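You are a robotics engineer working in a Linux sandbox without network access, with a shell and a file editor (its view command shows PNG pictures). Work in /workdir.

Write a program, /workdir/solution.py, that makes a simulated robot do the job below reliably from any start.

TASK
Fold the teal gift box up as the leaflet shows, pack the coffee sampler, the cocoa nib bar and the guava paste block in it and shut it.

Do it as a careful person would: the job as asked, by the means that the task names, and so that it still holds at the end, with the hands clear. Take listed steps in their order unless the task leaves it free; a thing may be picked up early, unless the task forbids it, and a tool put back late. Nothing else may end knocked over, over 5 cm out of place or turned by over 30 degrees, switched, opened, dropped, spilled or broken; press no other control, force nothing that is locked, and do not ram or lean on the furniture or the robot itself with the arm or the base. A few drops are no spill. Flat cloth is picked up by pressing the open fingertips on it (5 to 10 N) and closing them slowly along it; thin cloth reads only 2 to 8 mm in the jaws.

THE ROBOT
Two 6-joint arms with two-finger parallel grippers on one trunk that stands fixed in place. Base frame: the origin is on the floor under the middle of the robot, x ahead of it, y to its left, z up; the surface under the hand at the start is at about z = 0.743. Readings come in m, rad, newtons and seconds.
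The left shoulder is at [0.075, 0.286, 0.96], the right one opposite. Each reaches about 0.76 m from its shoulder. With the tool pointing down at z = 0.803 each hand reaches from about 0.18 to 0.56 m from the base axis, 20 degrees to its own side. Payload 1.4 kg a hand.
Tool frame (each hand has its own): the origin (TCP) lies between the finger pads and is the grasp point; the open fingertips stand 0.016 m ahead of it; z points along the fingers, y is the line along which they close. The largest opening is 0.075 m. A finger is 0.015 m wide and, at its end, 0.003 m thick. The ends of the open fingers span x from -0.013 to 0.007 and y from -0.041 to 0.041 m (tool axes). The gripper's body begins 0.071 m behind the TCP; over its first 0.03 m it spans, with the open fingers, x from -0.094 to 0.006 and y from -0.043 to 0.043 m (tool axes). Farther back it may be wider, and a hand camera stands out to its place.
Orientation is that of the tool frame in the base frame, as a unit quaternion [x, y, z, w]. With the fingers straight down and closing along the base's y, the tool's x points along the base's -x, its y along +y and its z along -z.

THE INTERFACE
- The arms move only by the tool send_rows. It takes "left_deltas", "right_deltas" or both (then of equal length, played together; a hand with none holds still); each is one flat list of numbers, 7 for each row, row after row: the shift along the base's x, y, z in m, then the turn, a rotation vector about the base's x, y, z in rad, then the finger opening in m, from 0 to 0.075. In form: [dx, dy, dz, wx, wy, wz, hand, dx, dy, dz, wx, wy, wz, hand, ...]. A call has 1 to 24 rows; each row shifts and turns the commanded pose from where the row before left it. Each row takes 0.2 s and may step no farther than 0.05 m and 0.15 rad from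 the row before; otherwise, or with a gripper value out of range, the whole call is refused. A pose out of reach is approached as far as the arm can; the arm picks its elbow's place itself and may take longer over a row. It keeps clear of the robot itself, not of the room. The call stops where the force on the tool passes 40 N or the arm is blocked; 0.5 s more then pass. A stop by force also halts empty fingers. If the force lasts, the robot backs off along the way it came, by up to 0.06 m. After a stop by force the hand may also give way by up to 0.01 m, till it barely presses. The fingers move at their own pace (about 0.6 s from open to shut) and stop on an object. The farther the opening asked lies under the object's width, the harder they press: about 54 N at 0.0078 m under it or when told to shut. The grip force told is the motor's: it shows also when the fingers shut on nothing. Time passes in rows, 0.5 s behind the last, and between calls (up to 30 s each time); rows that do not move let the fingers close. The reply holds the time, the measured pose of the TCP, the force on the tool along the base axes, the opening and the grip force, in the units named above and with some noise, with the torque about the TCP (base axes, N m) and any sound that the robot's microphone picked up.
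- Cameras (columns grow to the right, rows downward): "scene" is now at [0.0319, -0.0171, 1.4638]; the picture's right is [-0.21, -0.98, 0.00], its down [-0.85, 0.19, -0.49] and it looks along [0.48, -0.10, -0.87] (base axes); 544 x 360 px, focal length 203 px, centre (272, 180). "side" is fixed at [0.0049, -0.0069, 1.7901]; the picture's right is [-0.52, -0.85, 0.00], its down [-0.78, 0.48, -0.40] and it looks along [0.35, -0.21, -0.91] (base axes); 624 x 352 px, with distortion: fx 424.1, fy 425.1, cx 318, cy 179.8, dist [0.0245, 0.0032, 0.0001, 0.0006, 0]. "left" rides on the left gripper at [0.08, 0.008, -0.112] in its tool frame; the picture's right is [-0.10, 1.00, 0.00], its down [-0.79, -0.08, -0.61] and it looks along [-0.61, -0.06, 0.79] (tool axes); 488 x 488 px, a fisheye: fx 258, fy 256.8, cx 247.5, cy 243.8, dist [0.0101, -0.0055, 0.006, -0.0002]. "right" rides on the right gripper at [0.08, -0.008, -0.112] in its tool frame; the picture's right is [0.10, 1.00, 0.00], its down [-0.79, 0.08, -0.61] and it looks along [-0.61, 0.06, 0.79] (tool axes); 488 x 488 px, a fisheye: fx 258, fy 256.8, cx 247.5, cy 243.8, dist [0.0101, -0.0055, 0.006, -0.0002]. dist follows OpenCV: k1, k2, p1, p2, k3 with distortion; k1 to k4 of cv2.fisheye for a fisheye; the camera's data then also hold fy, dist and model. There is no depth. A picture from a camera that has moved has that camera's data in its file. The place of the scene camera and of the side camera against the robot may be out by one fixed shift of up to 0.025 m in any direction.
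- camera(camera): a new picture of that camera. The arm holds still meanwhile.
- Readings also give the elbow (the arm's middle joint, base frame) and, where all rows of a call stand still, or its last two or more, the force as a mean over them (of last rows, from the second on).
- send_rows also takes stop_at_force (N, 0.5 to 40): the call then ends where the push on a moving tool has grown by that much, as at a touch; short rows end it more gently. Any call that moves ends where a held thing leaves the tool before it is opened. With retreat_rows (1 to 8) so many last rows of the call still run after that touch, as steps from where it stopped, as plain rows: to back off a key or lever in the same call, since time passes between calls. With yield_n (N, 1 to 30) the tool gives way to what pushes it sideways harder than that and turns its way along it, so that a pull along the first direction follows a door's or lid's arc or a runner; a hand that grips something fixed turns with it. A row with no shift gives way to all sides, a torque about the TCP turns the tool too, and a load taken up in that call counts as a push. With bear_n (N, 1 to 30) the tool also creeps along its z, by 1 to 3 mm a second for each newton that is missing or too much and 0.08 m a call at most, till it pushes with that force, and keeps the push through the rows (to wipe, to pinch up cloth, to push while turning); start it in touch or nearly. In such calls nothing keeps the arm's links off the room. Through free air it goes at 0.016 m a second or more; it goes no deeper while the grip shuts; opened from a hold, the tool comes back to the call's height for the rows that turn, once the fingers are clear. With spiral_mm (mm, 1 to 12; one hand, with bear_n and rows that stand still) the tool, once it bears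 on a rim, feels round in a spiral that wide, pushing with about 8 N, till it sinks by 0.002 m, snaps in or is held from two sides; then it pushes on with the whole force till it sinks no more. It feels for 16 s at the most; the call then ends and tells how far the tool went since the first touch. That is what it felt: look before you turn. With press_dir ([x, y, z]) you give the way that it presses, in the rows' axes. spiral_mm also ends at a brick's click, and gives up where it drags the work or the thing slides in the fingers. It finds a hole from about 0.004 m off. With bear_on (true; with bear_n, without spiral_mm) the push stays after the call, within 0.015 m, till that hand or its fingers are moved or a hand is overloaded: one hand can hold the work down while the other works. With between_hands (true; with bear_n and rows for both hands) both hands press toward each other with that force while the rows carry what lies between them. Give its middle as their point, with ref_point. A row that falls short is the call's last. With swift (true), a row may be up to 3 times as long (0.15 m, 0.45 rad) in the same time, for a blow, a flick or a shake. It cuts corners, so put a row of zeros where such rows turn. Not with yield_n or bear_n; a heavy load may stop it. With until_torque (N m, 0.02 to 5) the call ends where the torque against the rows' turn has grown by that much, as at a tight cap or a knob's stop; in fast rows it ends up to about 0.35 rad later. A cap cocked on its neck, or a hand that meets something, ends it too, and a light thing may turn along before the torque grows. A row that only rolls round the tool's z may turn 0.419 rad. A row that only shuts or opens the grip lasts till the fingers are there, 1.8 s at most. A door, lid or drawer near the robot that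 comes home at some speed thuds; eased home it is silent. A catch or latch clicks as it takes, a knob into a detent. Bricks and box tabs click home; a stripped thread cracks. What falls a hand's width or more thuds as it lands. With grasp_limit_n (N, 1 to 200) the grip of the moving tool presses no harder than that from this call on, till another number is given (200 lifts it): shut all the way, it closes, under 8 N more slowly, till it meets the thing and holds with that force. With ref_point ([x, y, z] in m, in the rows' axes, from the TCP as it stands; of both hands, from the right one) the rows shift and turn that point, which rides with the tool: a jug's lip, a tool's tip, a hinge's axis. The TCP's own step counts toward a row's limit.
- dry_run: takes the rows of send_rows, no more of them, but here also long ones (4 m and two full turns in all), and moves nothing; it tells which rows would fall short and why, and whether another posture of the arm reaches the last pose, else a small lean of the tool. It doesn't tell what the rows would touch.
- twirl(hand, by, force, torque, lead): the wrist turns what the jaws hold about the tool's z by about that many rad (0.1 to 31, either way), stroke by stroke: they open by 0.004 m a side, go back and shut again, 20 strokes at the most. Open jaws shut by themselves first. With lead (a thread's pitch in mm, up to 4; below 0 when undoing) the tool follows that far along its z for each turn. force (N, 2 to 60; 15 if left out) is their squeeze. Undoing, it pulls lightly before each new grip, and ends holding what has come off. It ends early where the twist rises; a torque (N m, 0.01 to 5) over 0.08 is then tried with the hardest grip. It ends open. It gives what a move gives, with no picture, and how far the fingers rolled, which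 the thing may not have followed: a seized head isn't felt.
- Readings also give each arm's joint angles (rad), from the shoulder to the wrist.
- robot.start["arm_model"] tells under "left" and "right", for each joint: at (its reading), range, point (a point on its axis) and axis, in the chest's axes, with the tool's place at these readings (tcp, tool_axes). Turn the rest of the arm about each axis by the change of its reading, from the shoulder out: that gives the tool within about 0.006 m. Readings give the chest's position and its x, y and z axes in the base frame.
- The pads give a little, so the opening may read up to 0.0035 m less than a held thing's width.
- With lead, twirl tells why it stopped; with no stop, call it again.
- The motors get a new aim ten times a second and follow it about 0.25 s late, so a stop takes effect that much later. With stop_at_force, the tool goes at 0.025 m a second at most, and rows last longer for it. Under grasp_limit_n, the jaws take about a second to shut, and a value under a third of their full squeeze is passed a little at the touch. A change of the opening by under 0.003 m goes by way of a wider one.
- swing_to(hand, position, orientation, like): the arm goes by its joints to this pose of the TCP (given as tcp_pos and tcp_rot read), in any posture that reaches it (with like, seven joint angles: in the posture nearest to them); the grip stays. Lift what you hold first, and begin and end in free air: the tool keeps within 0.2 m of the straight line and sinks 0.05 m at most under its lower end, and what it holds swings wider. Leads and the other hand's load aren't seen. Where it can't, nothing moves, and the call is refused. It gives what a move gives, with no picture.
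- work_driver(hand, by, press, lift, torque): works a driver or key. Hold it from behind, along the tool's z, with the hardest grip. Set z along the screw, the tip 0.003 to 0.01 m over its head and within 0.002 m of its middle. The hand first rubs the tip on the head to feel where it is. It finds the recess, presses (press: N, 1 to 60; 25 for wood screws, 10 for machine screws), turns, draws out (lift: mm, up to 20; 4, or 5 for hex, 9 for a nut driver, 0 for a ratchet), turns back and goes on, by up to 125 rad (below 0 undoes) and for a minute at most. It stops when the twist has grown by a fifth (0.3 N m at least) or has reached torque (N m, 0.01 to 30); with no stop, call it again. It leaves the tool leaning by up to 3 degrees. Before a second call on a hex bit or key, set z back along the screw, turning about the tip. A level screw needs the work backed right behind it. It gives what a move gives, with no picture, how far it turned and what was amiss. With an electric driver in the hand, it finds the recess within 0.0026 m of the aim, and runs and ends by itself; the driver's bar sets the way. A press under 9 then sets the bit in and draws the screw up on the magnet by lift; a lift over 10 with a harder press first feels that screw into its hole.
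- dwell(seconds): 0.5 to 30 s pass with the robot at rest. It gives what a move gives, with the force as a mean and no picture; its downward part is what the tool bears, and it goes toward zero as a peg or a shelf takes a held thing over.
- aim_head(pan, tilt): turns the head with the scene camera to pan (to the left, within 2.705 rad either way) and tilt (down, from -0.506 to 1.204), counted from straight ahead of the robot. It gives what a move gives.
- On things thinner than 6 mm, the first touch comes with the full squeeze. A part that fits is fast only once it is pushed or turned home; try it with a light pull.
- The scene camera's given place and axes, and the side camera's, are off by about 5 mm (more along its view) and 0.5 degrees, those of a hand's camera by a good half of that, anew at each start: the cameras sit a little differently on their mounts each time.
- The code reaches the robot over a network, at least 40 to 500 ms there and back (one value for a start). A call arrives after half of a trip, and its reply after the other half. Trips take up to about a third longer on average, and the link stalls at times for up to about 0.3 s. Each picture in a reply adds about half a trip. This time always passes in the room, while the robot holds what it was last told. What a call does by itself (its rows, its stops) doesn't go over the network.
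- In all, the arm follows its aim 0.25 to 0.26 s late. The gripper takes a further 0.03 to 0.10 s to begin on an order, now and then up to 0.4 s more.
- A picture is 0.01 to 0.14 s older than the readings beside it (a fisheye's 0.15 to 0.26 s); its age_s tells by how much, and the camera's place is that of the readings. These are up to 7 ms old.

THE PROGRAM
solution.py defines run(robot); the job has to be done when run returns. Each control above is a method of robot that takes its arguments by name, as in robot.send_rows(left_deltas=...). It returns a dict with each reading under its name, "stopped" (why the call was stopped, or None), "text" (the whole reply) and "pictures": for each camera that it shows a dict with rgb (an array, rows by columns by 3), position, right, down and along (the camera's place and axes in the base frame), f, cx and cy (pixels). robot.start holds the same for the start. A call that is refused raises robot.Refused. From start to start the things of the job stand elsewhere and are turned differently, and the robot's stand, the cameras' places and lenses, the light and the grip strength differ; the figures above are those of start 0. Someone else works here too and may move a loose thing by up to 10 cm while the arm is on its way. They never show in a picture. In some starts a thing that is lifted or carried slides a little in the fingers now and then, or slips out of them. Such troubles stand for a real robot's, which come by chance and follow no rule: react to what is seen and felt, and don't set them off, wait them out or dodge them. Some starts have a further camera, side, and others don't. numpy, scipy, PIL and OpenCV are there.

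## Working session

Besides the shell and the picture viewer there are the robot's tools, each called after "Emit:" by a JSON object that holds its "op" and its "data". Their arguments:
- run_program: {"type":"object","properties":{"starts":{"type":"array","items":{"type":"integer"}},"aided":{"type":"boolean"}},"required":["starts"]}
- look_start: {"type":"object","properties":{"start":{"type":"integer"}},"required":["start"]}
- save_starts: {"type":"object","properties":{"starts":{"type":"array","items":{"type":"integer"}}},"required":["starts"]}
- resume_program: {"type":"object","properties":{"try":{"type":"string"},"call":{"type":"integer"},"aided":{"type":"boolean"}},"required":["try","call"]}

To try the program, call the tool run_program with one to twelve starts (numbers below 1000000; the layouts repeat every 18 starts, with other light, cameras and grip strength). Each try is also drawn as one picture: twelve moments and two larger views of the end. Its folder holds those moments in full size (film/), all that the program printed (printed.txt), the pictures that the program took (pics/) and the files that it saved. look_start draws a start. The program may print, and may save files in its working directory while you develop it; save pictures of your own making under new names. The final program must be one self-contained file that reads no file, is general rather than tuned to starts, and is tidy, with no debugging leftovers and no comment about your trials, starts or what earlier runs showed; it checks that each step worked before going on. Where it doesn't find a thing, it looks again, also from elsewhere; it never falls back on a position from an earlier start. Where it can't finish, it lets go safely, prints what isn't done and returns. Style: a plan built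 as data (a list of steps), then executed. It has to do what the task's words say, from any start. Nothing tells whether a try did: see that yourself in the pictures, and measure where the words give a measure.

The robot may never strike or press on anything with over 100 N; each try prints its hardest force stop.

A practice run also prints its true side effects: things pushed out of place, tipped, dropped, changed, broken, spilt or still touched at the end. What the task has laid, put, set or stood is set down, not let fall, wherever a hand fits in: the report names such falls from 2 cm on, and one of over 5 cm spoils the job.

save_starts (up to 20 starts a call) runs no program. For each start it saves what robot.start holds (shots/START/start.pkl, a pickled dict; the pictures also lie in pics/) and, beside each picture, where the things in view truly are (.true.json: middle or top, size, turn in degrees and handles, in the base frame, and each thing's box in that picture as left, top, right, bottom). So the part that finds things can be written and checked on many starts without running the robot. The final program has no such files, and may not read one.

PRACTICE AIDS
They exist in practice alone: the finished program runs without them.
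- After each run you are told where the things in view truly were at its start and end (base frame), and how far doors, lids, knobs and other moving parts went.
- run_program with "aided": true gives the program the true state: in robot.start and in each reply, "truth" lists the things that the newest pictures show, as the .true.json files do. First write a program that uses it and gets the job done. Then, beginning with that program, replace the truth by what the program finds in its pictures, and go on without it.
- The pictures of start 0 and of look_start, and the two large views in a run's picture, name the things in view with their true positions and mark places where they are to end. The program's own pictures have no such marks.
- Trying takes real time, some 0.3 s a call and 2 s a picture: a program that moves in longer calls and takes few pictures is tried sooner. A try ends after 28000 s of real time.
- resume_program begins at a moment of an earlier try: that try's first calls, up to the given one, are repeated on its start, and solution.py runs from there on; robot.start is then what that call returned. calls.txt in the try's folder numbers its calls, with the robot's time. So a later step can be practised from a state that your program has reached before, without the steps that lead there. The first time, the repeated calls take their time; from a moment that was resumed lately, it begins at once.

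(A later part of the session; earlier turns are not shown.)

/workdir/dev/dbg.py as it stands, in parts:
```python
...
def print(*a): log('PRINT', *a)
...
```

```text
truly, at the start (base frame, m): teal gift box middle [0.263, -0.136, 0.744], turned -122.0 degrees; coffee sampler middle [0.22, 0.16, 0.753], turned -90.0 degrees; teal gift box inside top [0.267, -0.138, 0.746], turned -122.0 degrees; cocoa nib bar middle [0.485, 0.256, 0.751], turned -20.0 degrees; guava paste block middle [0.38, -0.412, 0.751], turned 143.0 degrees; teal gift box back wall middle [0.344, -0.186, 0.744], turned to -0.0 degrees (shut 90.0, open 0.0); teal gift box lid middle [0.422, -0.234, 0.744], turned to -0.0 degrees (shut 90.0, open 0.0); teal gift box left inner wall middle [0.369, 0.036, 0.744], turned to 0.0 degrees (shut 90.0, open 0.0); teal gift box right lid wing middle [0.365, -0.329, 0.744], turned to 0.0 degrees (shut 90.0, open 0.0); teal gift box left wall top middle [0.351, 0.006, 0.744], turned to 0.0 degrees (shut 90.0, open 0.0); teal gift box right back ear middle [0.278, -0.289, 0.744], turned to 0.0 degrees (shut 90.0, open 0.0); teal gift box left front ear middle [0.249, 0.016, 0.744], turned to -0.0 degrees (shut 90.0, open 0.0); teal gift box left outer wall middle [0.332, -0.025, 0.744], turned to 0.0 degrees (shut 90.0, open 0.0); teal gift box tuck flap middle [0.498, -0.28, 0.744], turned to -0.0 degrees (shut 90.0, open 0.0); teal gift box left lid wing middle [0.481, -0.14, 0.744], turned to 0.0 degrees (shut 90.0, open 0.0); teal gift box left back ear middle [0.407, -0.081, 0.744], turned to 0.0 degrees (shut 90.0, open 0.0)
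truly, at the end (base frame, m): teal gift box middle [0.39, 0.002, 0.744], turned -89.0 degrees; coffee sampler middle [0.397, 0.054, 0.756], turned -89.0 degrees; cocoa nib bar middle [0.396, 0.004, 0.754], turned -96.0 degrees; guava paste block middle [0.394, -0.052, 0.754], turned 87.0 degrees; teal gift box left wall top middle [0.388, 0.098, 0.81], turned to 88.9 degrees (shut 90.0, open 0.0); teal gift box right wall top middle [0.392, -0.093, 0.81], turned to 89.1 degrees (shut 90.0, open 0.0); teal gift box left outer wall middle [0.388, 0.101, 0.777], turned to 89.6 degrees (shut 90.0, open 0.0); teal gift box left front ear middle [0.352, 0.097, 0.777], turned to 89.5 degrees (shut 90.0, open 0.0); teal gift box left inner wall middle [0.388, 0.094, 0.778], turned to 90.5 degrees (shut 90.0, open 0.0); teal gift box left lid wing middle [0.388, 0.089, 0.783], turned to 91.3 degrees (shut 90.0, open 0.0); teal gift box left back ear middle [0.421, 0.098, 0.775], turned to 89.6 degrees (shut 90.0, open 0.0); teal gift box right outer wall middle [0.392, -0.096, 0.777], turned to 89.6 degrees (shut 90.0, open 0.0); teal gift box right inner wall middle [0.392, -0.089, 0.778], turned to 90.2 degrees (shut 90.0, open 0.0); teal gift box right lid wing middle [0.392, -0.084, 0.783], turned to 91.9 degrees (shut 90.0, open 0.0); teal gift box right back ear middle [0.425, -0.092, 0.775], turned to 89.6 degrees (shut 90.0, open 0.0); teal gift box lid middle [0.39, 0.002, 0.807], turned to 91.0 degrees (shut 90.0, open 0.0)
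truly, parts that move: teal gift box back wall turns from 90 (shut) to 0 (open) degrees: -0 at the start, -0 to 91.2 on the way, 91.2 at the end; teal gift box lid turns from 90 (shut) to 0 (open) degrees: -0 at the start, -1.6 to 91.1 on the way, 91 at the end; teal gift box left inner wall turns from 90 (shut) to 0 (open) degrees: 0 at the start, -0.2 to 111.7 on the way, 90.5 at the end; teal gift box right lid wing turns from 90 (shut) to 0 (open) degrees: 0 at the start, -4.6 to 154.2 on the way, 91.9 at the end; teal gift box left wall top turns from 90 (shut) to 0 (open) degrees: 0 at the start, -0.7 to 92.8 on the way, 88.9 at the end; teal gift box right back ear turns from 90 (shut) to 0 (open) degrees: 0 at the start, -2.3 to 148.1 on the way, 89.6 at the end; teal gift box left front ear turns from 90 (shut) to 0 (open) degrees: -0 at the start, -15.1 to 162 on the way, 89.5 at the end; teal gift box left outer wall turns from 90 (shut) to 0 (open) degrees: 0 at the start, -0.1 to 90.7 on the way, 89.6 at the end
Now: find the things on the table
Now: lay the coffee sampler ready
Now: lay the cocoa nib bar ready
Now: lay the guava paste block ready
Now: slide the blank in front of the robot
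Now: slide the blank in front of the robot
Now: measure the blank
Now: start the left side flap
Now: start the right side flap
Now: start the right side flap
Now: start the back wall
Now: start the back wall
Now: start the back wall
Now: start the back wall
Now: start the front wall
Now: start the front wall
Now: start the front wall
Now: start the front wall
Now: fold the front wall up
Now: fold the back wall up
Now: fold the left back ear in
Now: fold the right back ear in
Now: fold the left front ear in
Now: fold the right front ear in
Now: crease the left side flap
Now: crease the right side flap
Now: roll the right side wall over the ears
Now: roll the left side wall over the ears
Now: pack the coffee sampler
Now: pack the cocoa nib bar
Now: pack the guava paste block
Now: fold the tuck
Now: start the wings
Now: fold the left wing in
Now: fold the right wing in
Now: shut the lid
The box is folded, packed and shut.

start 1020: the program ran to its end; ended at 1922 s after 881 calls; force stops 0; side effects: none; picture: runs/077_start1020/film.png
truly, at the start (base frame, m): teal gift box middle [0.356, 0.123, 0.744], turned -124.0 degrees; coffee sampler middle [0.235, 0.32, 0.753], turned 31.0 degrees; teal gift box inside top [0.359, 0.121, 0.746], turned -124.0 degrees; cocoa nib bar middle [0.405, 0.344, 0.751], turned -47.0 degrees; guava paste block middle [0.434, -0.264, 0.751], turned 62.0 degrees; teal gift box right outer wall middle [0.283, 0.014, 0.744], turned to 0.0 degrees (shut 90.0, open 0.0); teal gift box right wall top middle [0.263, -0.015, 0.744], turned to 0.0 degrees (shut 90.0, open 0.0); teal gift box right inner wall middle [0.244, -0.045, 0.744], turned to 0.0 degrees (shut 90.0, open 0.0); teal gift box right front ear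 middle [0.211, 0.073, 0.744], turned to -0.0 degrees (shut 90.0, open 0.0); teal gift box right back ear middle [0.365, -0.03, 0.744], turned to 0.0 degrees (shut 90.0, open 0.0); teal gift box left front ear middle [0.347, 0.277, 0.744], turned to -0.0 degrees (shut 90.0, open 0.0); teal gift box front wall middle [0.278, 0.175, 0.744], turned to 0.0 degrees (shut 90.0, open 0.0); teal gift box back wall middle [0.434, 0.071, 0.744], turned to -0.0 degrees (shut 90.0, open 0.0); teal gift box right lid wing middle [0.45, -0.073, 0.744], turned to 0.0 degrees (shut 90.0, open 0.0); teal gift box left outer wall middle [0.429, 0.232, 0.744], turned to 0.0 degrees (shut 90.0, open 0.0); teal gift box left wall top middle [0.448, 0.262, 0.744], turned to 0.0 degrees (shut 90.0, open 0.0)
truly, at the end (base frame, m): teal gift box middle [0.385, 0.005, 0.744], turned -89.0 degrees; coffee sampler middle [0.392, 0.057, 0.756], turned 92.0 degrees; cocoa nib bar middle [0.397, 0.005, 0.754], turned -96.0 degrees; guava paste block middle [0.391, -0.049, 0.754], turned 87.0 degrees; teal gift box left wall top middle [0.382, 0.1, 0.81], turned to 90.3 degrees (shut 90.0, open 0.0); teal gift box right wall top middle [0.387, -0.09, 0.81], turned to 89.8 degrees (shut 90.0, open 0.0); teal gift box left outer wall middle [0.382, 0.103, 0.777], turned to 89.6 degrees (shut 90.0, open 0.0); teal gift box left front ear middle [0.348, 0.099, 0.776], turned to 89.6 degrees (shut 90.0, open 0.0); teal gift box left inner wall middle [0.382, 0.096, 0.777], turned to 89.0 degrees (shut 90.0, open 0.0); teal gift box left lid wing middle [0.383, 0.091, 0.783], turned to 91.4 degrees (shut 90.0, open 0.0); teal gift box left back ear middle [0.416, 0.101, 0.775], turned to 89.6 degrees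 (shut 90.0, open 0.0); teal gift box right outer wall middle [0.387, -0.094, 0.777], turned to 89.6 degrees (shut 90.0, open 0.0); teal gift box right front ear middle [0.352, -0.091, 0.776], turned to 89.6 degrees (shut 90.0, open 0.0); teal gift box right inner wall middle [0.387, -0.087, 0.778], turned to 89.6 degrees (shut 90.0, open 0.0); teal gift box right lid wing middle [0.387, -0.081, 0.783], turned to 91.8 degrees (shut 90.0, open 0.0); teal gift box lid middle [0.385, 0.005, 0.807], turned to 91.0 degrees (shut 90.0, open 0.0)
truly, parts that move: teal gift box right outer wall turns from 90 (shut) to 0 (open) degrees: 0 at the start, -1.4 to 90.5 on the way, 89.6 at the end; teal gift box right wall top turns from 90 (shut) to 0 (open) degrees: 0 at the start, -0.4 to 93.8 on the way, 89.8 at the end; teal gift box right inner wall turns from 90 (shut) to 0 (open) degrees: 0 at the start, -0.6 to 110.2 on the way, 89.6 at the end; teal gift box right front ear turns from 90 (shut) to 0 (open) degrees: -0 at the start, -16.2 to 170.7 on the way, 89.6 at the end; teal gift box right back ear turns from 90 (shut) to 0 (open) degrees: 0 at the start, -2.5 to 153.4 on the way, 89.5 at the end; teal gift box left front ear turns from 90 (shut) to 0 (open) degrees: -0 at the start, -16.2 to 171.8 on the way, 89.6 at the end; teal gift box front wall turns from 90 (shut) to 0 (open) degrees: 0 at the start, 0 to 143.7 on the way, 89.2 at the end; teal gift box back wall turns from 90 (shut) to 0 (open) degrees: -0 at the start, -0.1 to 91.2 on the way, 91.2 at the end
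Now: find the things on the table
Now: lay the coffee sampler ready
Now: lay the cocoa nib bar ready
Now: lay the guava paste block ready
Now: slide the blank in front of the robot
Now: slide the blank in front of the robot
Now: measure the blank
Now: start the left side flap
Now: start the left side flap
Now: start the right side flap
Now: start the right side flap
Now: start the right side flap
Now: start the right side flap
Now: start the back wall
Now: start the back wall
Now: start the back wall
Now: start the back wall
Now: start the back wall
Now: start the back wall
Now: start the front wall
Now: start the front wall
Now: start the front wall
Now: fold the front wall up
Now: fold the back wall up
Now: fold the left back ear in
Now: fold the right back ear in
Now: fold the left front ear in
Now: fold the right front ear in
Now: crease the left side flap
Now: crease the right side flap
Now: roll the right side wall over the ears
Now: roll the left side wall over the ears
Now: pack the coffee sampler
Now: pack the cocoa nib bar
Now: pack the guava paste block
Now: fold the tuck
Now: start the wings
Now: fold the left wing in
Now: fold the right wing in
Now: shut the lid
The box is folded, packed and shut.

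start 1021: the program ran to its end; ended at 1710 s after 844 calls; force stops 0; side effects: none; picture: runs/077_start1021/film.png
truly, at the start (base frame, m): teal gift box middle [0.537, -0.005, 0.744], turned 125.0 degrees; coffee sampler middle [0.397, 0.261, 0.753], turned 68.0 degrees; teal gift box inside top [0.534, -0.007, 0.746], turned 125.0 degrees; cocoa nib bar middle [0.57, 0.272, 0.751], turned -86.0 degrees; guava paste block middle [0.433, -0.356, 0.751], turned 151.0 degrees; teal gift box lid middle [0.384, -0.111, 0.744], turned to -0.0 degrees (shut 90.0, open 0.0); teal gift box tuck flap middle [0.311, -0.162, 0.744], turned to -0.0 degrees (shut 90.0, open 0.0); teal gift box right inner wall middle [0.422, 0.161, 0.744], turned to 0.0 degrees (shut 90.0, open 0.0); teal gift box right lid wing middle [0.32, -0.02, 0.744], turned to 0.0 degrees (shut 90.0, open 0.0); teal gift box right wall top middle [0.442, 0.132, 0.744], turned to 0.0 degrees (shut 90.0, open 0.0); teal gift box right outer wall middle [0.462, 0.103, 0.744], turned to 0.0 degrees (shut 90.0, open 0.0); teal gift box back wall middle [0.459, -0.059, 0.744], turned to -0.0 degrees (shut 90.0, open 0.0); teal gift box right back ear middle [0.391, 0.043, 0.744], turned to 0.0 degrees (shut 90.0, open 0.0); teal gift box left lid wing middle [0.446, -0.203, 0.744], turned to 0.0 degrees (shut 90.0, open 0.0); teal gift box right front ear middle [0.543, 0.149, 0.744], turned to -0.0 degrees (shut 90.0, open 0.0); teal gift box left back ear middle [0.53, -0.158, 0.744], turned to 0.0 degrees (shut 90.0, open 0.0)
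truly, at the end (base frame, m): teal gift box middle [0.376, -0.003, 0.744], turned -89.0 degrees; coffee sampler middle [0.379, 0.049, 0.756], turned 92.0 degrees; cocoa nib bar middle [0.384, -0.001, 0.754], turned -93.0 degrees; guava paste block middle [0.385, -0.058, 0.754], turned 88.0 degrees; teal gift box left wall top middle [0.375, 0.092, 0.809], turned to 90.8 degrees (shut 90.0, open 0.0); teal gift box right wall top middle [0.377, -0.098, 0.81], turned to 81.1 degrees (shut 90.0, open 0.0); teal gift box left outer wall middle [0.375, 0.095, 0.777], turned to 89.6 degrees (shut 90.0, open 0.0); teal gift box right outer wall middle [0.377, -0.102, 0.777], turned to 89.6 degrees (shut 90.0, open 0.0); teal gift box right front ear middle [0.341, -0.099, 0.777], turned to 89.5 degrees (shut 90.0, open 0.0); teal gift box left front ear middle [0.339, 0.091, 0.777], turned to 89.6 degrees (shut 90.0, open 0.0); teal gift box right inner wall middle [0.377, -0.095, 0.779], turned to 98.2 degrees (shut 90.0, open 0.0); teal gift box left inner wall middle [0.375, 0.088, 0.777], turned to 88.6 degrees (shut 90.0, open 0.0); teal gift box left lid wing middle [0.376, 0.084, 0.783], turned to 90.0 degrees (shut 90.0, open 0.0); teal gift box left back ear middle [0.409, 0.092, 0.775], turned to 89.6 degrees (shut 90.0, open 0.0); teal gift box lid middle [0.377, -0.003, 0.807], turned to 91.0 degrees (shut 90.0, open 0.0); teal gift box tuck flap middle [0.317, -0.004, 0.776], turned to 88.5 degrees (shut 90.0, open 0.0)
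truly, parts that move: teal gift box lid turns from 90 (shut) to 0 (open) degrees: -0 at the start, -1.5 to 91.1 on the way, 91 at the end; teal gift box tuck flap turns from 90 (shut) to 0 (open) degrees: -0 at the start, -0.2 to 130.5 on the way, 88.5 at the end; teal gift box right inner wall turns from 90 (shut) to 0 (open) degrees: 0 at the start, 0 to 110.8 on the way, 98.2 at the end; teal gift box right lid wing turns from 90 (shut) to 0 (open) degrees: 0 at the start, -5.3 to 152.5 on the way, 90.9 at the end; teal gift box right wall top turns from 90 (shut) to 0 (open) degrees: 0 at the start, -1.6 to 82 on the way, 81.1 at the end; teal gift box right outer wall turns from 90 (shut) to 0 (open) degrees: 0 at the start, -3 to 90.6 on the way, 89.6 at the end; teal gift box back wall turns from 90 (shut) to 0 (open) degrees: -0 at the start, -0 to 91.2 on the way, 91.2 at the end; teal gift box right back ear turns from 90 (shut) to 0 (open) degrees: 0 at the start, -6.8 to 152.7 on the way, 89.5 at the end
Now: find the things on the table
Now: lay the coffee sampler ready
Now: lay the cocoa nib bar ready
Now: lay the guava paste block ready
Now: slide the blank in front of the robot
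Now: slide the blank in front of the robot
Now: slide the blank in front of the robot
Now: slide the blank in front of the robot
Now: slide the blank in front of the robot
Now: slide the blank in front of the robot
Now: measure the blank
Now: start the left side flap
Now: start the right side flap
Now: start the right side flap
Now: start the back wall
Now: start the back wall
Now: start the front wall
Now: start the front wall
Now: start the front wall
Now: start the front wall
Now: fold the front wall up
Now: fold the back wall up
Now: fold the left back ear in
Now: fold the right back ear in
Now: fold the left front ear in
Now: fold the right front ear in
Now: crease the left side flap
Now: crease the right side flap
Now: roll the right side wall over the ears
Now: roll the left side wall over the ears
Now: pack the coffee sampler
Now: pack the cocoa nib bar
Now: pack the guava paste block
Now: fold the tuck
Now: start the wings
Now: fold the left wing in
Now: fold the right wing in
Now: shut the lid
The box is folded, packed and shut.

start 1024: the program ran to its end; ended at 1776 s after 770 calls; force stops 0; side effects: none; picture: runs/077_start1024/film.png
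truly, at the start (base frame, m): teal gift box middle [0.42, -0.015, 0.744], turned -81.0 degrees; coffee sampler middle [0.477, 0.285, 0.753], turned -10.0 degrees; teal gift box inside top [0.424, -0.015, 0.746], turned -81.0 degrees; cocoa nib bar middle [0.613, 0.272, 0.751], turned -118.0 degrees; guava paste block middle [0.608, -0.264, 0.751], turned -167.0 degrees; teal gift box right front ear middle [0.348, -0.151, 0.744], turned to -0.0 degrees (shut 90.0, open 0.0); teal gift box front wall middle [0.328, -0.03, 0.744], turned to 0.0 degrees (shut 90.0, open 0.0); teal gift box left inner wall middle [0.388, 0.184, 0.744], turned to 0.0 degrees (shut 90.0, open 0.0); teal gift box right outer wall middle [0.441, -0.144, 0.744], turned to 0.0 degrees (shut 90.0, open 0.0); teal gift box left wall top middle [0.394, 0.15, 0.744], turned to 0.0 degrees (shut 90.0, open 0.0); teal gift box right wall top middle [0.447, -0.18, 0.744], turned to 0.0 degrees (shut 90.0, open 0.0); teal gift box left outer wall middle [0.4, 0.114, 0.744], turned to 0.0 degrees (shut 90.0, open 0.0); teal gift box left front ear middle [0.309, 0.091, 0.744], turned to -0.0 degrees (shut 90.0, open 0.0); teal gift box right inner wall middle [0.452, -0.215, 0.744], turned to 0.0 degrees (shut 90.0, open 0.0); teal gift box left back ear middle [0.493, 0.12, 0.744], turned to 0.0 degrees (shut 90.0, open 0.0); teal gift box right back ear middle [0.531, -0.121, 0.744], turned to 0.0 degrees (shut 90.0, open 0.0)
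truly, at the end (base frame, m): teal gift box middle [0.379, 0.006, 0.744], turned -89.0 degrees; coffee sampler middle [0.387, 0.058, 0.756], turned -89.0 degrees; teal gift box inside top [0.383, 0.006, 0.746], turned -89.0 degrees; cocoa nib bar middle [0.387, 0.007, 0.754], turned -93.0 degrees; guava paste block middle [0.385, -0.049, 0.754], turned -91.0 degrees; teal gift box left wall top middle [0.377, 0.101, 0.81], turned to 90.3 degrees (shut 90.0, open 0.0); teal gift box right wall top middle [0.382, -0.09, 0.81], turned to 82.8 degrees (shut 90.0, open 0.0); teal gift box left outer wall middle [0.377, 0.104, 0.777], turned to 89.6 degrees (shut 90.0, open 0.0); teal gift box left front ear middle [0.341, 0.1, 0.777], turned to 89.5 degrees (shut 90.0, open 0.0); teal gift box right outer wall middle [0.382, -0.093, 0.777], turned to 89.6 degrees (shut 90.0, open 0.0); teal gift box left inner wall middle [0.377, 0.097, 0.777], turned to 89.0 degrees (shut 90.0, open 0.0); teal gift box left lid wing middle [0.377, 0.092, 0.783], turned to 90.5 degrees (shut 90.0, open 0.0); teal gift box left back ear middle [0.41, 0.102, 0.775], turned to 89.6 degrees (shut 90.0, open 0.0); teal gift box right inner wall middle [0.381, -0.086, 0.778], turned to 96.6 degrees (shut 90.0, open 0.0); teal gift box right lid wing middle [0.382, -0.082, 0.783], turned to 89.1 degrees (shut 90.0, open 0.0); teal gift box right back ear middle [0.415, -0.089, 0.775], turned to 89.6 degrees (shut 90.0, open 0.0)
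truly, parts that move: teal gift box right front ear turns from 90 (shut) to 0 (open) degrees: -0 at the start, -21.8 to 172 on the way, 89.6 at the end; teal gift box front wall turns from 90 (shut) to 0 (open) degrees: 0 at the start, 0 to 145.8 on the way, 86.4 at the end; teal gift box left inner wall turns from 90 (shut) to 0 (open) degrees: 0 at the start, 0 to 110.6 on the way, 89 at the end; teal gift box right outer wall turns from 90 (shut) to 0 (open) degrees: 0 at the start, -4.9 to 91 on the way, 89.6 at the end; teal gift box left wall top turns from 90 (shut) to 0 (open) degrees: 0 at the start, -1.5 to 97.8 on the way, 90.3 at the end; teal gift box right wall top turns from 90 (shut) to 0 (open) degrees: 0 at the start, -0.6 to 97.9 on the way, 82.8 at the end; teal gift box left outer wall turns from 90 (shut) to 0 (open) degrees: 0 at the start, -0.1 to 90.6 on the way, 89.6 at the end; teal gift box left front ear turns from 90 (shut) to 0 (open) degrees: -0 at the start, -21.8 to 172 on the way, 89.5 at the end
Now: find the things on the table
Now: lay the coffee sampler ready
Now: lay the guava paste block ready
Now: slide the blank in front of the robot
Now: measure the blank
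Now: start the left side flap
Now: start the right side flap
Now: start the back wall
Now: start the back wall
Now: start the front wall
Now: start the front wall
Now: start the front wall
Now: start the front wall
Now: fold the front wall up
Now: fold the back wall up
Now: fold the left back ear in
Now: fold the right back ear in
Now: fold the left front ear in
Now: fold the right front ear in
Now: crease the left side flap
Now: crease the right side flap
Now: roll the right side wall over the ears
Now: roll the left side wall over the ears
Now: pack the coffee sampler
Now: pack the cocoa nib bar
Now: pack the guava paste block
Now: fold the tuck
Now: start the wings
Now: fold the left wing in
Now: fold the right wing in
Now: shut the lid
The box is folded, packed and shut.
```

```bash
cd /workdir/runs; ls 077_start1008 077_start1008/film; ls 077_start1008/pics | wc -l; ls 077_start1008/pics | tail -40; python3 -c "
from PIL import Image
print(Image.open('077_start1008/film.png').size)
import glob
for f in sorted(glob.glob('077_start1010/film/*')): print(f, Image.open(f).size if f.endswith('png') else '')
"
```

```text
077_start1008:
calls.txt
film
film.png
pics
printed.txt
solution.py

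077_start1008/film:
00_0s.png
01_93s.png
02_184s.png
03_383s.png
04_577s.png
05_720s.png
06_942s.png
07_1116s.png
08_1283s.png
09_1476s.png
10_1653s.png
11_1779s.png
238
580_right.json
580_right.png
582_scene.json
582_scene.png
628_left.json
628_left.png
629_right.json
629_right.png
631_scene.json
631_scene.png
677_left.json
677_left.png
678_right.json
678_right.png
680_scene.json
680_scene.png
731_left.json
731_left.png
732_right.json
732_right.png
734_scene.json
734_scene.png
780_left.json
780_left.png
781_right.json
781_right.png
783_scene.json
783_scene.png
829_left.json
829_left.png
830_right.json
830_right.png
832_scene.json
832_scene.png
879_left.json
879_left.png
880_right.json
880_right.png
882_scene.json
882_scene.png
(1280, 1000)
077_start1010/film/00_0s.png (640, 400)
077_start1010/film/01_70s.png (640, 400)
077_start1010/film/02_180s.png (640, 400)
077_start1010/film/03_314s.png (640, 400)
077_start1010/film/04_520s.png (640, 400)
077_start1010/film/05_661s.png (640, 400)
077_start1010/film/06_903s.png (640, 400)
077_start1010/film/07_1067s.png (640, 400)
077_start1010/film/08_1223s.png (640, 400)
077_start1010/film/09_1358s.png (640, 400)
077_start1010/film/10_1541s.png (640, 400)
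077_start1010/film/11_1602s.png (640, 400)
```

View /workdir/runs/077_start1008/film.png

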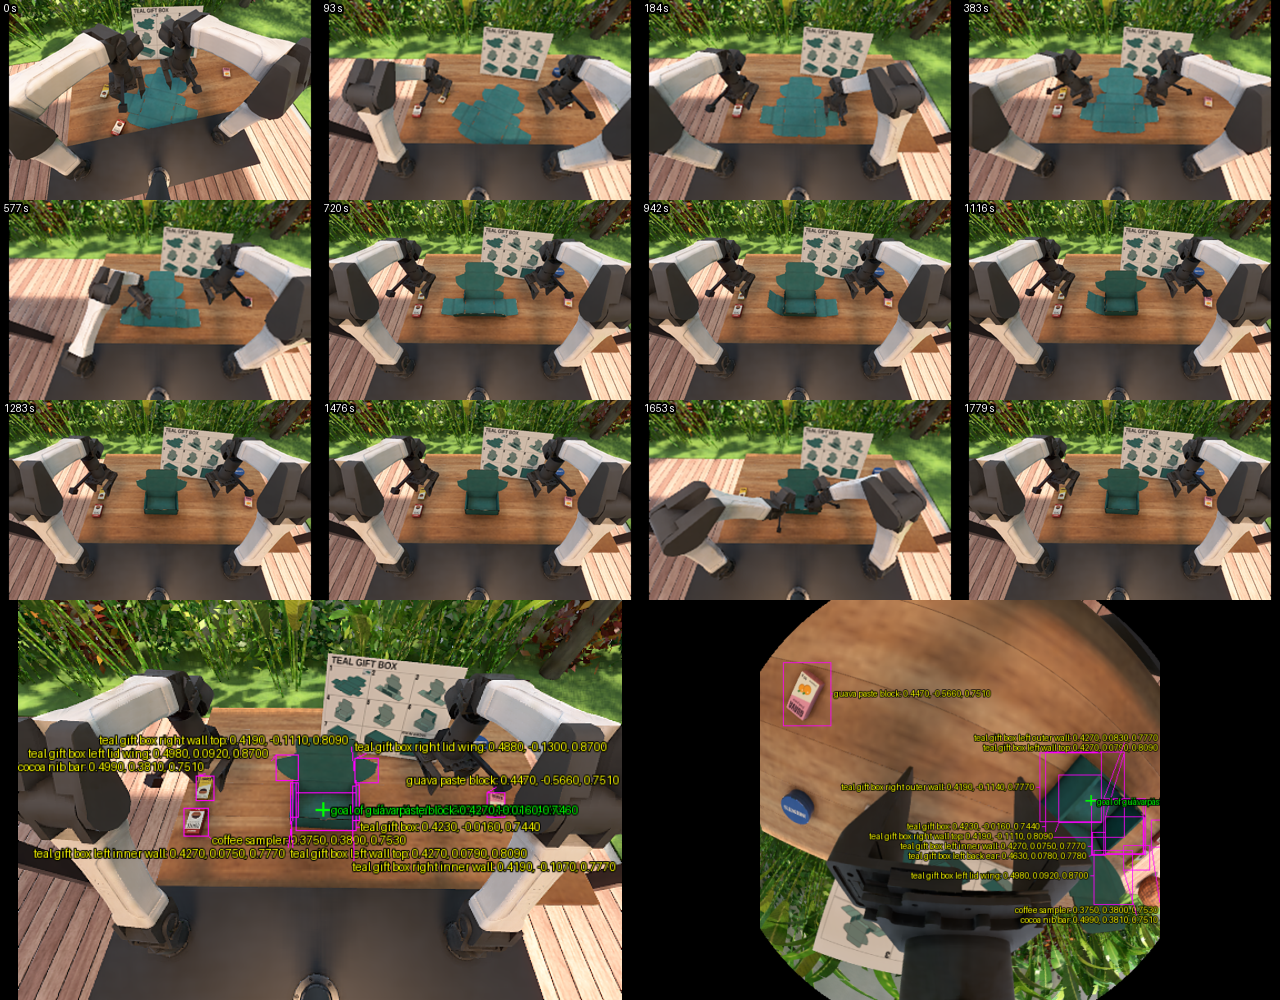

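```bash
cd /workdir/src; cat d2_walls.py
```

```text
# ---------------------------------------------------------------- moving the box

def next_stroke(job, place):
    """Where one more stroke takes the flat blank on its way to the first working place."""
    change = offset(place, berth(np.clip(job.leaflet - 325, 300, 350)))
    goal = place + change / max(1, abs(change[2]) / 45, np.linalg.norm(change[:2]) / 130)
    goal[0] = min(goal[0], max(job.leaflet - 20 - (CARD.points @ rot_z(goal[2])[0, :2]).max(), 300))
    return goal


def drag(job, goal, press=10):
    """Both hands press on the card and slide it to a new place. They overdo the turn, as the card lags behind."""
    start = job.sight.place.copy()
    change = offset(start, goal)
    change[2] += np.clip(change[2] / 2, -3, 3)

    def spot(hand, t):
        return start[:2] + 1.1 * change[:2] * t + rot_z(change[2] * (t - 0.5))[:2, :2] @ [0, -SIDE[hand] * 100]

    def at(hand, t, Z, force=0, pull=0, floor=0):
        x, y = spot(hand, t)
        along = spot(hand, t + 0.01) - (x, y)
        way = job.way(hand, 0, 0, Z, nod=np.interp(x, [210, 300, 450, 600], [-30, 0, 0, 30]), lean=8, place=(x, y, -90), floor=floor)
        return way._replace(push=np.r_[along / (np.linalg.norm(along) + 1e-9) * force * pull, -force])

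    job.arms.swing({h: at(h, 0, 110) for h in HANDS})
    job.both(at, (0, 12), step=45)
    job.both(at, (0, -1, 0, 0, -9), (0, 3, press), step=10)
    job.both(at, *[(t, 3, press, 0.35) for t in np.linspace(0, 1, 5)], step=12)
    job.arms.settle(*HANDS, within=4)
    job.both(at, (1, 3, press))
    job.sight.place[:] = start + change
    job.arms.forget()
    job.both(at, (1, 6), (1, 20), (1, 110))


def on_front_wall(job, hand, grip=0, out=0, press=0, angle=None, place=None):
    a = angle or min(job.sight.folds['front'], 91)
    way = job.way(hand, 42, -61.5 - 38 * cos(a), 1.5 + 38 * sin(a), lean=36, roll=90, nod=90 - a, grip=grip, place=place)
    return drawn_back(way, out)._replace(push=np.array([0, 0, -press]))


def take_front_wall(job, hand):
    at = partial(on_front_wall, job, hand)
    job.arms.swing({hand: at(45, 120)})
    job.go(hand, at(45, 50))
    job.arms.settle(hand, within=2)
    job.go(hand, at(45), step=15)
    job.arms.settle(hand)
    job.go(hand, *[at()] * 4, grasp_limit_n=200)
    rep(job, 'front wall', hand)  #D
    if not 0.8 < job.arms.opening(hand) < 7:
        raise Trouble('the hand missed the front wall')


def carry_by_front(job, goal):
    """One hand takes the front wall and slides the box to a new place."""
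    hand = max(HANDS, key=lambda h: job.arms.margin(h, on_front_wall(job, h), on_front_wall(job, h, out=100)))
    at = partial(on_front_wall, job, hand)
    take_front_wall(job, hand)
    job.go(hand, at(0, 2), at(0, 2, place=goal), at(place=goal), step=10)
    job.sight.place[:] = goal
    job.arms.settle(hand, within=3)
    job.go(hand, *[at(40)] * 3, at(40, 100), step=15)


def carry_by_sides(job, goal):
    """Both hands take the box between their fingertips and slide it to a new place."""
    def at(hand, X, Z, force=0, place=None):
        return job.way(hand, X, -5, Z, lean=38, roll=90, gap=60, push=(-force, 0, 0), place=place)

    job.arms.swing({h: at(h, 170, 120) for h in HANDS})
    job.both(at, (125, 28))
    job.arms.settle(*HANDS, within=3)
    job.both(at, (102, 28), (102, 28, 6), (102, 28, 6, goal), step=10)
    job.sight.place[:] = goal
    job.both(at, (102, 28), (130, 32), (170, 120), step=15)


# ---------------------------------------------------------------- the first creases

def pinch(job, hand, X, Y, axis, sign, most, length, now, hold=9, meanwhile=None, **how):
    """Raises a flap that lies low: one fingertip pins the card behind the crease, the other takes the flap's edge.

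    The hand then tilts about the first fingertip, by up to most degrees of lean or nod (axis).
    """
    span, press, level = 7 + length * cos(now), np.interp(now, [4, 18], [20, 12]), -3.2

    def at(Z, press=0, tilt=level, gap=75, grip=None, out=0):
        return job.way(hand, X + out, Y, Z, gap=gap, grip=grip, push=(0, 0, -press), floor=-9, **{axis: sign * tilt}, **how)

    rise = next((n for n in range(int(most), 0, -2) if job.arms.margin(hand, at(3, 0, n, span)) > 0.1), 0)
    job.go(hand, at(90), at(25))
    job.go(hand, at(9), step=10)
    job.arms.settle(hand)
    job.go(hand, at(-1), at(-1), at(3, press), step=10)
    rep(job, 'land', hand, how['finger'])  #D
    grip = span - 15
    job.go(hand, *[at(3, press, level, span, grip)] * 4, grasp_limit_n=15)
    gap = job.arms.opening(hand)
    rep(job, f'shut {span:.0f}', hand, how['finger'])  #D
    job.go(hand, at(3, press, 8, gap, grip), at(3, 10, rise, gap - 3, grip), step=10 if now > 8 else 30)
    rep(job, f'risen {rise}', hand, how['finger'])  #D
    if now > 22 and sign < 0:
        gap, grip = grip - 8, grip - 12
        job.go(hand, *[at(3, 10, rise, gap, grip)] * 2)
    if meanwhile:
        meanwhile(now + rise - 8)
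        low, out = rise, [at(10, 0, rise, out=25), at(28, 0, rise, out=65), at(80, 0, rise * 0.6, out=90)]
    else:
        job.arms.wait(hold)
        low = max(rise - 0.4 * (now + rise) - 2, 0)
        out = [drawn_back(at(28, 0, low), 30), at(110, 0, low * 0.4)]
    job.go(hand, at(3, 10, low, gap, grip), step=10)
    job.go(hand, at(3, 10, low, (gap + 75) / 2), *[at(3, 10, low)] * 2, at(4, 0, low), *out, grasp_limit_n=200)
    job.arms.forget()
    return 0.6 * (now + rise - 8)


def start_side_flap(job, hand):
    """Bends the end of a side flap up a little, so that a finger gets under it later."""
    job.hover([OTHER[hand]])
    name = f'{hand} inner'
    job.sight.expect({name: pinch(job, hand, 160, 0, 'lean', -1, 42, 63, max(job.sight.folds[name], 0), hold=1, finger=-1)})


def start_back(job):
    now = max(job.sight.folds['back'], 0)
    job.hover(['left'])
    job.sight.expect({'back': pinch(job, 'right', 118, 53.5, 'nod', 1, min(56, 78 - now), 62, now, roll=90, finger=-1)})


def start_front(job):
    now = max(job.sight.folds['front'], 0)
    job.hover(['right'])
    job.sight.expect({'front': pinch(job, 'left', 62, -54.5, 'nod', -1, 44, 64, now, roll=90, finger=1)})


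# ---------------------------------------------------------------- the front and back walls

def front_wall(job, top=149):
    """Grips the front wall and folds it far over, so that it springs back to upright."""
    hand, near = 'left', berth(332)

    def at(a, grip=0, r=35, out=0, press=0, place=None):
        return job.way(hand, 55 + max(r - 60, 0) * 0.3, -61.5 - r * cos(a) - out * sin(a), 1.5 + r * sin(a) - out * cos(a),
                       lean=42, roll=90, nod=90 - a, grip=grip, push=(0, 0, -press), place=place)

    now = job.sight.folds['front']
    first = min(now + 30, 88)
    out = np.interp(now, [58, 80], [12, 0])
    job.hover(['right'])
    job.go(hand, at(90, 75, 120, 25), at(first, 75, 85, out), at(first, 75, 42, out), step=20)
    job.arms.settle(hand)
    job.go(hand, at(first, 50, 42, out), at(first, 25, 40, out / 2), *[at(first, 0, 36)] * 2, grasp_limit_n=200)
    rep(job, 'grip', hand)  #D
    job.go(hand, at(90, r=46), at(90, r=46, place=near), step=15)
    job.sight.place[:] = near
    job.arms.settle(hand)
    job.go(hand, *[at(90, r=32)] * 2, step=5)
    r = np.clip(job.tip(hand)[2] - 1, 30, 46)
    job.arms.forget()
    job.go(hand, *[at(a, r=r, press=(a - 90) / 8) for a in (105, 120, 135, top)])
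    rep(job, 'over', hand)  #D
    job.front_folds += 1 if job.tip(hand)[2] < 36 else 0.5
    job.sight.expect({'front': 86})
    job.arms.wait(10)
    job.go(hand, *[at(a, r=r) for a in (135, 120, 105, 88)])
    job.go(hand, *[at(88, 45, r)] * 3, at(88, 45, 110))


def back_wall(job, top=148):
    """Both hands grip the back wall by its ears and fold it far over."""
    far, now = berth(410), job.sight.folds['back']

    def at(hand, a, grip=0, out=0, press=0, up=0, place=None):
        r = 43 + up + max(out - 50, 0) * 0.5
        return job.way(hand, 133 + out, 61.5 + r * cos(a), 1.5 + r * sin(a) + np.interp(a, [70, 90], [0, 1]),
                       lean=52, roll=90, nod=a - 90, grip=grip, push=(0, 0, -press), place=place)

    def take(a):
        a = np.clip(a, 60, 88)
        job.go('left', at('left', a, 75, 45), at('left', a, 75), step=15)
        job.go('left', *[at('left', a)] * 2, grasp_limit_n=200)
        rep(job, f'take {a:.0f}', 'left')  #D

    job.go('left', job.way('left', 220, -20, 150, lean=40, roll=90, gap=75), at('left', 80, 75, 100))
    if now < 55:
        pinch(job, 'right', 118, 53.5, 'nod', 1, min(52, 90 - now), 62, now, meanwhile=take, roll=90, finger=-1)
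    else:
        take(now + 10)
    job.arms.move({'left': [at('left', 88)],
                   'right': [job.way('right', 230, 20, 110, lean=30, roll=90, gap=75), at('right', 88, 75, 100)]})
    job.go('right', at('right', 88, 75), step=15)
    job.go('right', *[at('right', 88)] * 2, grasp_limit_n=200)
    job.go('left', *[at('left', 88, 25)] * 3, *[at('left', 88)] * 4)
    rep(job, 'both', 'right')  #D
    job.both(at, (88, 0, 0, 0, 3), (88, 0, 0, 0, 3, far), step=15)
    job.sight.place[:] = far
    job.both(at, *[(a, 0, 0, (a - 88) / 30) for a in (105, 120, 135, top)])
    rep(job, 'over', 'right')  #D
    job.sight.expect({'back': 80})
    job.arms.wait(10)
    job.both(at, (130,), (115,), (100,), (86,))
    job.both(at, *[(86, 50)] * 3, (86, 50, 70))


# ---------------------------------------------------------------- the ears

ENDS = {'back': 1, 'front': -1}

# The strokes that fold an ear: the ear's angles along each, and the hand's tilts at them.
# The first stroke on a back ear brings it forward, so that the hand stays clear of the wing above it.
EAR_STROKES = {
    'back': [([-18, 25, 72], dict(lean=[52, 55, 56], nod=[8, 8, 14], roll=[0, 0, 0])),
             ([15, 55, 100, 115, 130, 152], dict(lean=[46, 47, 46, 40, 30, 30], nod=[28, 24, 22, 30, 30, 30], roll=[80] * 6))],
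    'front': [([-20, 25, 55, 80, 100, 115, 130, 150], dict(
        lean=[34, 35, 46, 48, 48, 48, 46, 42], nod=[20, 28, 22, 12, 3, 0, 0, -5], roll=[80, 80, 80, 80, 80, 75, 62, 60]))]}


def fold_ear(job, hand, wall):
    """A fingertip pushes an ear far in, so that it springs back to a right angle."""
    name, end = f'{hand} {wall} ear', ENDS[wall]

    def at(a, force=1, r=44, high=None, off=6):
        high = high or np.interp(a, [0, 75, 140], [21, 28, 16])
        return job.behind(hand, name, (95 + r, end * (61.5 + high)), {name: a}, force * max(a, 0) / 45, off, **ramp(a, angles, **tilts))

    for angles, tilts in EAR_STROKES[wall]:
        first, top = angles[0], angles[-1]
        job.arms.swing({hand: at(first, 0, 100, 95, 9)})
        job.go(hand, at(first, 0, 75, 28, 9), at(first, 0, 44, 22, 9), step=20)
        job.go(hand, *map(at, np.linspace(first + 20, top, 9)), step=10)
        job.arms.settle(hand, within=4, most=8)
        rep(job, f'{wall} top', hand)  #D
        job.sight.expect({name: 0.61 * top})
        job.arms.wait(10 if top > 90 else 2)
        job.arms.trim[hand] *= 0.3
        rest = 0.5 * top
        job.go(hand, *[at(a, (a - rest) / (top - rest), high=20) for a in np.linspace(top - 10, rest, 4)], step=12)
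        job.go(hand, drawn_back(at(rest, 0, 50, 25, 15), 90))


def back_ear(job, hand):
    """Folds a back ear in while the other hand holds the base down."""
    other = OTHER[hand]

    def pin(Z, press=0, floor=3):
        return job.way(other, 45 + max(Z, 0) * 0.3, -max(Z, 0) * sin(10), Z, lean=32, roll=90, nod=10, floor=floor,
                       push=(0, 0, -press))

    job.hover([hand])
    job.go(other, pin(110), pin(20))
    job.go(other, *[pin(-9, 0, -1)] * 2, pin(0, 14), step=10)
    fold_ear(job, hand, 'back')
    job.go(other, pin(0), pin(30), pin(110))


def front_ear(job, hand):
    """Folds a front ear in while the other hand holds the wall, leaning out so that the ear clears the floor."""
    other = OTHER[hand]
    hold = partial(on_front_wall, job, other)
    job.hover([hand])
    take_front_wall(job, other)
    job.sight.expect({'front': 83})
    job.go(other, hold(press=3), step=8)
    fold_ear(job, hand, 'front')
    job.sight.expect({'front': 87})
    job.go(other, hold(), *[hold(40)] * 3, hold(40, 100), step=15)


# ---------------------------------------------------------------- the side walls

def on_side_flap(job, hand, X, Z, lean, nod, gap=0, inward=0, down=0):
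    return job.way(hand, X, -12, Z, lean=lean, nod=nod, gap=gap, finger=-1, push=(-inward, 0, -down), floor=5)


def behind_side_flap(job, hand, a, force=2, r=None):
    r = r or 86 - a / 15
    return on_side_flap(job, hand, 98 + r * cos(a), 2 + r * sin(a), min(54, 70 - a / 2), 12 + a / 5.5, 0, force * sin(a), -force * cos(a))


def raise_side(job, hand):
    """Slides under a side flap and creases it, so that it stays half up and guides the ears in."""
    other = OTHER[hand]
    at, arc, hold = (partial(way, job, h) for way, h in ((on_side_flap, hand), (behind_side_flap, hand), (on_front_wall, other)))
    job.hover([hand])
    take_front_wall(job, other)
    job.go(other, hold(press=12, angle=82), step=8)
    job.arms.swing({hand: at(260, 90, 56, 12)})
    job.go(hand, at(255, 22, 56, 12))
    job.go(hand, at(248, 8, 56, 12), step=10)
    job.arms.settle(hand, within=2)
    job.go(hand, at(205, 8, 56, 12), at(184, 10, 56, 12, 0, 1), step=10)
    job.arms.forget()
    job.go(hand, *map(arc, range(16, 89, 18)), step=10)
    rep(job, 'raised', hand, 1)  #D
    job.sight.expect({f'{hand} outer': 50, 'front': 84})
    job.arms.wait(7)
    job.go(hand, arc(70, 1), arc(52, 0), arc(38, 0), arc(32, 0, 150), step=15)
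    job.go(other, hold(), *[hold(40)] * 3, hold(40, 100), step=15)


def on_back_ear(job, hand, grip=0, press=0, up=0, angle=None):
    a = angle or job.sight.folds['back']
    nod = 40 - (90 - a) * 0.5
    return job.way(hand, 94 + grip / 12, 61.5 + 30 * cos(a) - 35 * sin(a) - up * sin(nod) * 0.6,
                   1.5 + 30 * sin(a) + 35 * cos(a) + up, nod=nod, grip=grip, push=(0, 0, -press))


def square_walls(job, hand):
    """Sets the front and back walls upright, and goes on holding the back one by its ear in this hand.

    The front wall is pushed to its stop and taken back a little, so that the side flap passes inside it.
    """
    other = OTHER[hand]
    ear, front = partial(on_back_ear, job, hand), partial(on_front_wall, job, other)
    job.hover([hand])
    take_front_wall(job, other)
    job.go(other, front(press=8, angle=90), step=8)
    job.arms.swing({hand: ear(44, 0, 110)})
    job.go(hand, ear(44, 0, 50))
    job.arms.settle(hand)
    job.go(hand, ear(44), step=15)
    job.arms.settle(hand)
    job.go(hand, *[ear()] * 4, ear(0, 3), grasp_limit_n=200)
    rep(job, 'ear', hand)  #D
    if job.arms.opening(hand) < 0.8:
        raise Trouble('the hand missed the back ear')
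    job.go(hand, ear(0, 3, angle=82), ear(0, 10, angle=96), step=8)
    job.arms.settle(hand, within=4, most=10)
    job.go(other, front(press=6, angle=96), step=8)
    rep(job, 'square', hand); snap(job, 'scene', 'square'); rep(job, 'square', other)  #D
    job.sight.expect({'front': 87, 'back': 86})
    job.arms.wait(3)
    X, Y, Z = job.tip(other)
    clear = job.way(other, X, Y - 4.3, Z, lean=36, roll=90, nod=3)
    job.go(other, clear, clear, step=8)
    job.arms.settle(other, within=1, most=8)
    rep(job, 'back off', other); walls(job, other)  #D
    clear = clear._replace(grip=40)
    job.go(other, clear, clear, clear, drawn_back(clear, 100), step=15)


def roll_over(job, hand):
    """The fingers stand a side flap upright; then one keeps it so while the other rolls it over.

    That one pushes near the creases, so that the first of them gives way before the second.
    """
    at, arc = partial(on_side_flap, job, hand), partial(behind_side_flap, job, hand)

    def cradle(a):
        return job.way(hand, 100 + 52 * cos(a), -12, 2 + 52 * sin(a), finger=1, push=(-2 * sin(a), 0, 2 * cos(a)),
                       **ramp(a, [25, 88], lean=[56, 22], nod=[15, 30], gap=[75, 48]))

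    job.hover([hand])
    if job.sight.folds[f'{hand} top'] + job.sight.folds[f'{hand} inner'] > 58:
        job.arms.swing({hand: drawn_back(cradle(25), 100)})
        job.go(hand, *map(cradle, (25, 40, 56, 72, 88)), step=10)
    else:
        job.arms.swing({hand: arc(32, 0, 170)})
        job.go(hand, arc(25, 0, 90))
        job.go(hand, arc(40, 0), arc(56, 1), arc(72), arc(88), step=10)
        rep(job, 'raised', hand, 1)  #D
        job.arms.trim[hand][2] += np.clip(84 - job.tip(hand)[2], 0, 10)
        job.go(hand, arc(88), *[at(96, 84, 22, 28, 54, 2)] * 3, at(76, 83, 33, 29, 54, 2), step=8)
    rep(job, 'spread', hand, 1); walls(job, hand)  #D
    job.go(hand, at(70, 73, 27, 31, 44, 2, 3), at(67, 60, 20, 31, 39, 1, 3.5), step=8)
    rep(job, 'half', hand, 1); walls(job, hand)  #D
    job.sight.expect({f'{hand} outer': 55, f'{hand} top': 45, f'{hand} inner': 60})
    job.go(hand, at(68, 45, 10, 31, 35, 0, 3.5), at(69, 26, 0, 31, 35, 0, 2), step=8)
    job.arms.wait(3)
    rep(job, 'rolled', hand, 1); walls(job, hand)  #D


def press_home(job, hand):
    """Squeezes a rolled wall and presses it down with the palm till its tabs click.

    If the first wall won't go, the other hand lets the back wall loose, so that the palm can square it.
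    """
    def at(Z, grip, press=0):
        return job.way(hand, 94.5, 29, Z, nod=47, grip=grip, push=(0, 0, -press))._replace(point=PALM)

    def astride(gap, Y=29, nod=47):
        return job.way(hand, 100 + (gap - 10) / 6, Y, 26, nod=nod, gap=gap, finger=1)

    def bear(*stages):
        for press, squeeze in stages:
            job.go(hand, *[at(13, 0, press + more)] * 3, step=8, grasp_limit_n=squeeze)
            tab(job, f'palm{press}', hand)  #D

    heard, other = job.arms.heard, OTHER[hand]
    job.go(hand, astride(32, 10, 35), step=8)
    for more in (0, 2, 4):
        job.go(hand, astride(26), step=8)
        job.go(hand, astride(18), *[at(26, 0)] * 7, grasp_limit_n=200)
        tab(job, 'squeezed', hand)  #D
        if not 4.5 < job.arms.opening(hand) < 15:
            raise Trouble(f'the {hand} side flap did not roll over')
        with suppress(Blocked):
            bear((10, 18), (18, 18), (21, 12))
            if job.arms.heard == heard and not job.clicked:
                job.arms.trim[other][:] = 0
                job.arms.restart(other, 13)
                job.go(other, *[job.arms.way[other]] * 3)
                rep(job, 'loosened', other); snap(job, 'scene', 'loose'); walls(job, hand)  #D
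            bear((24, 7), (25, 4))
            job.go(hand, *[at(13, 26, 22 + more)] * 3, *[at(13, 26, 27 + more)] * 3, grasp_limit_n=200)
            tab(job, 'open', hand)  #D
        job.go(hand, *[at(20, 26, 3)] * 3, grasp_limit_n=200)
        tab(job, 'eased', hand)  #D
        if job.arms.heard > heard:
            break


def side_wall(job, hand):
    """Rolls one side wall over the ears while the other hand holds the box. A flap that has sunk is creased anew first."""
    other = OTHER[hand]
    if job.sight.folds[f'{hand} outer'] < 30:
        job.sunk.add(hand)
    if job.sunk:
        raise_side(job, job.sunk.pop())
        return
    if job.clicked:
        job.hover([hand])
        take_front_wall(job, other)
        job.go(other, on_front_wall(job, other, press=12, angle=91), step=8)
    else:
        square_walls(job, other)
    heard = job.arms.heard
    try:
        roll_over(job, hand)
        press_home(job, hand)
    finally:
        if job.arms.heard > heard:
            job.clicked.add(hand)
        elif not job.clicked:
            job.sunk.add(other)
    job.arms.forget()
    for h in (hand, other):
        way = drawn_back(job.arms.way[h], 0)._replace(grip=40 if hand in job.clicked or h == other else 75)
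        job.go(h, way, way, way, drawn_back(way, 90), step=15)
    job.sight.expect({'front': 88, 'back': 84})
```

```bash
cd /workdir/runs/077_start1008; sed -n '540,640p' calls.txt | cut -c1-200; grep -n -i "click\|sound\|heard" calls.txt | head
```

```text
540 1202.7 s send_rows
541 1203.9 s send_rows
542 1205.5 s send_rows
543 1208.7 s send_rows
544 1213.9 s send_rows
545 1215.8 s send_rows
546 1218.1 s send_rows
547 1221.9 s dwell
548 1223.3 s send_rows
549 1225.0 s send_rows
550 1227.4 s send_rows
551 1229.0 s send_rows
552 1230.6 s send_rows
553 1232.0 s send_rows
554 1233.5 s send_rows
555 1234.8 s send_rows
556 1236.9 s send_rows
557 1238.9 s send_rows
558 1239.9 s send_rows
559 1242.3 s send_rows
560 1244.0 s send_rows
561 1245.5 s send_rows
562 1246.9 s send_rows
563 1248.3 s send_rows
564 1249.7 s send_rows
565 1251.8 s send_rows
566 1253.8 s send_rows
567 1254.8 s send_rows
568 1257.2 s send_rows
569 1258.7 s send_rows
570 1260.3 s send_rows
571 1261.8 s send_rows
572 1263.2 s send_rows
573 1264.6 s send_rows
574 1266.6 s send_rows
575 1268.7 s send_rows
576 1271.5 s send_rows
577 1274.3 s send_rows
578 1278.5 s send_rows
579 1278.8 s camera
580 1279.2 s camera
581 1282.8 s send_rows
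582 1283.0 s camera
583 1287.4 s send_rows
584 1291.2 s send_rows
585 1292.6 s send_rows
586 1294.2 s send_rows
587 1295.2 s send_rows
588 1297.1 s send_rows
589 1298.2 s send_rows
590 1299.9 s send_rows
591 1303.1 s send_rows
592 1308.3 s send_rows
593 1310.2 s send_rows
594 1312.6 s send_rows
595 1316.3 s dwell
596 1317.7 s send_rows
597 1319.3 s send_rows
598 1321.8 s send_rows
599 1323.3 s send_rows
600 1324.9 s send_rows
601 1326.4 s send_rows
602 1327.8 s send_rows
603 1329.2 s send_rows
604 1331.3 s send_rows
605 1333.2 s send_rows
606 1334.2 s send_rows
607 1336.7 s send_rows
608 1338.2 s send_rows
609 1339.8 s send_rows
610 1341.3 s send_rows
611 1342.7 s send_rows
612 1344.1 s send_rows
613 1346.1 s send_rows
614 1348.1 s send_rows
615 1349.1 s send_rows
616 1351.5 s send_rows
617 1353.1 s send_rows
618 1354.7 s send_rows
619 1356.1 s send_rows
620 1357.6 s send_rows
621 1359.0 s send_rows
622 1361.0 s send_rows
623 1363.0 s send_rows
624 1365.8 s send_rows
625 1368.7 s send_rows
626 1372.7 s send_rows
627 1373.0 s camera
628 1373.4 s camera
629 1376.8 s send_rows
630 1377.1 s camera
631 1381.4 s send_rows
632 1385.4 s send_rows
633 1386.8 s send_rows
634 1387.8 s send_rows
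635 1388.8 s send_rows
636 1389.8 s send_rows
637 1391.5 s send_rows
638 1392.4 s send_rows
639 1393.5 s send_rows
640 1394.6 s send_rows
```

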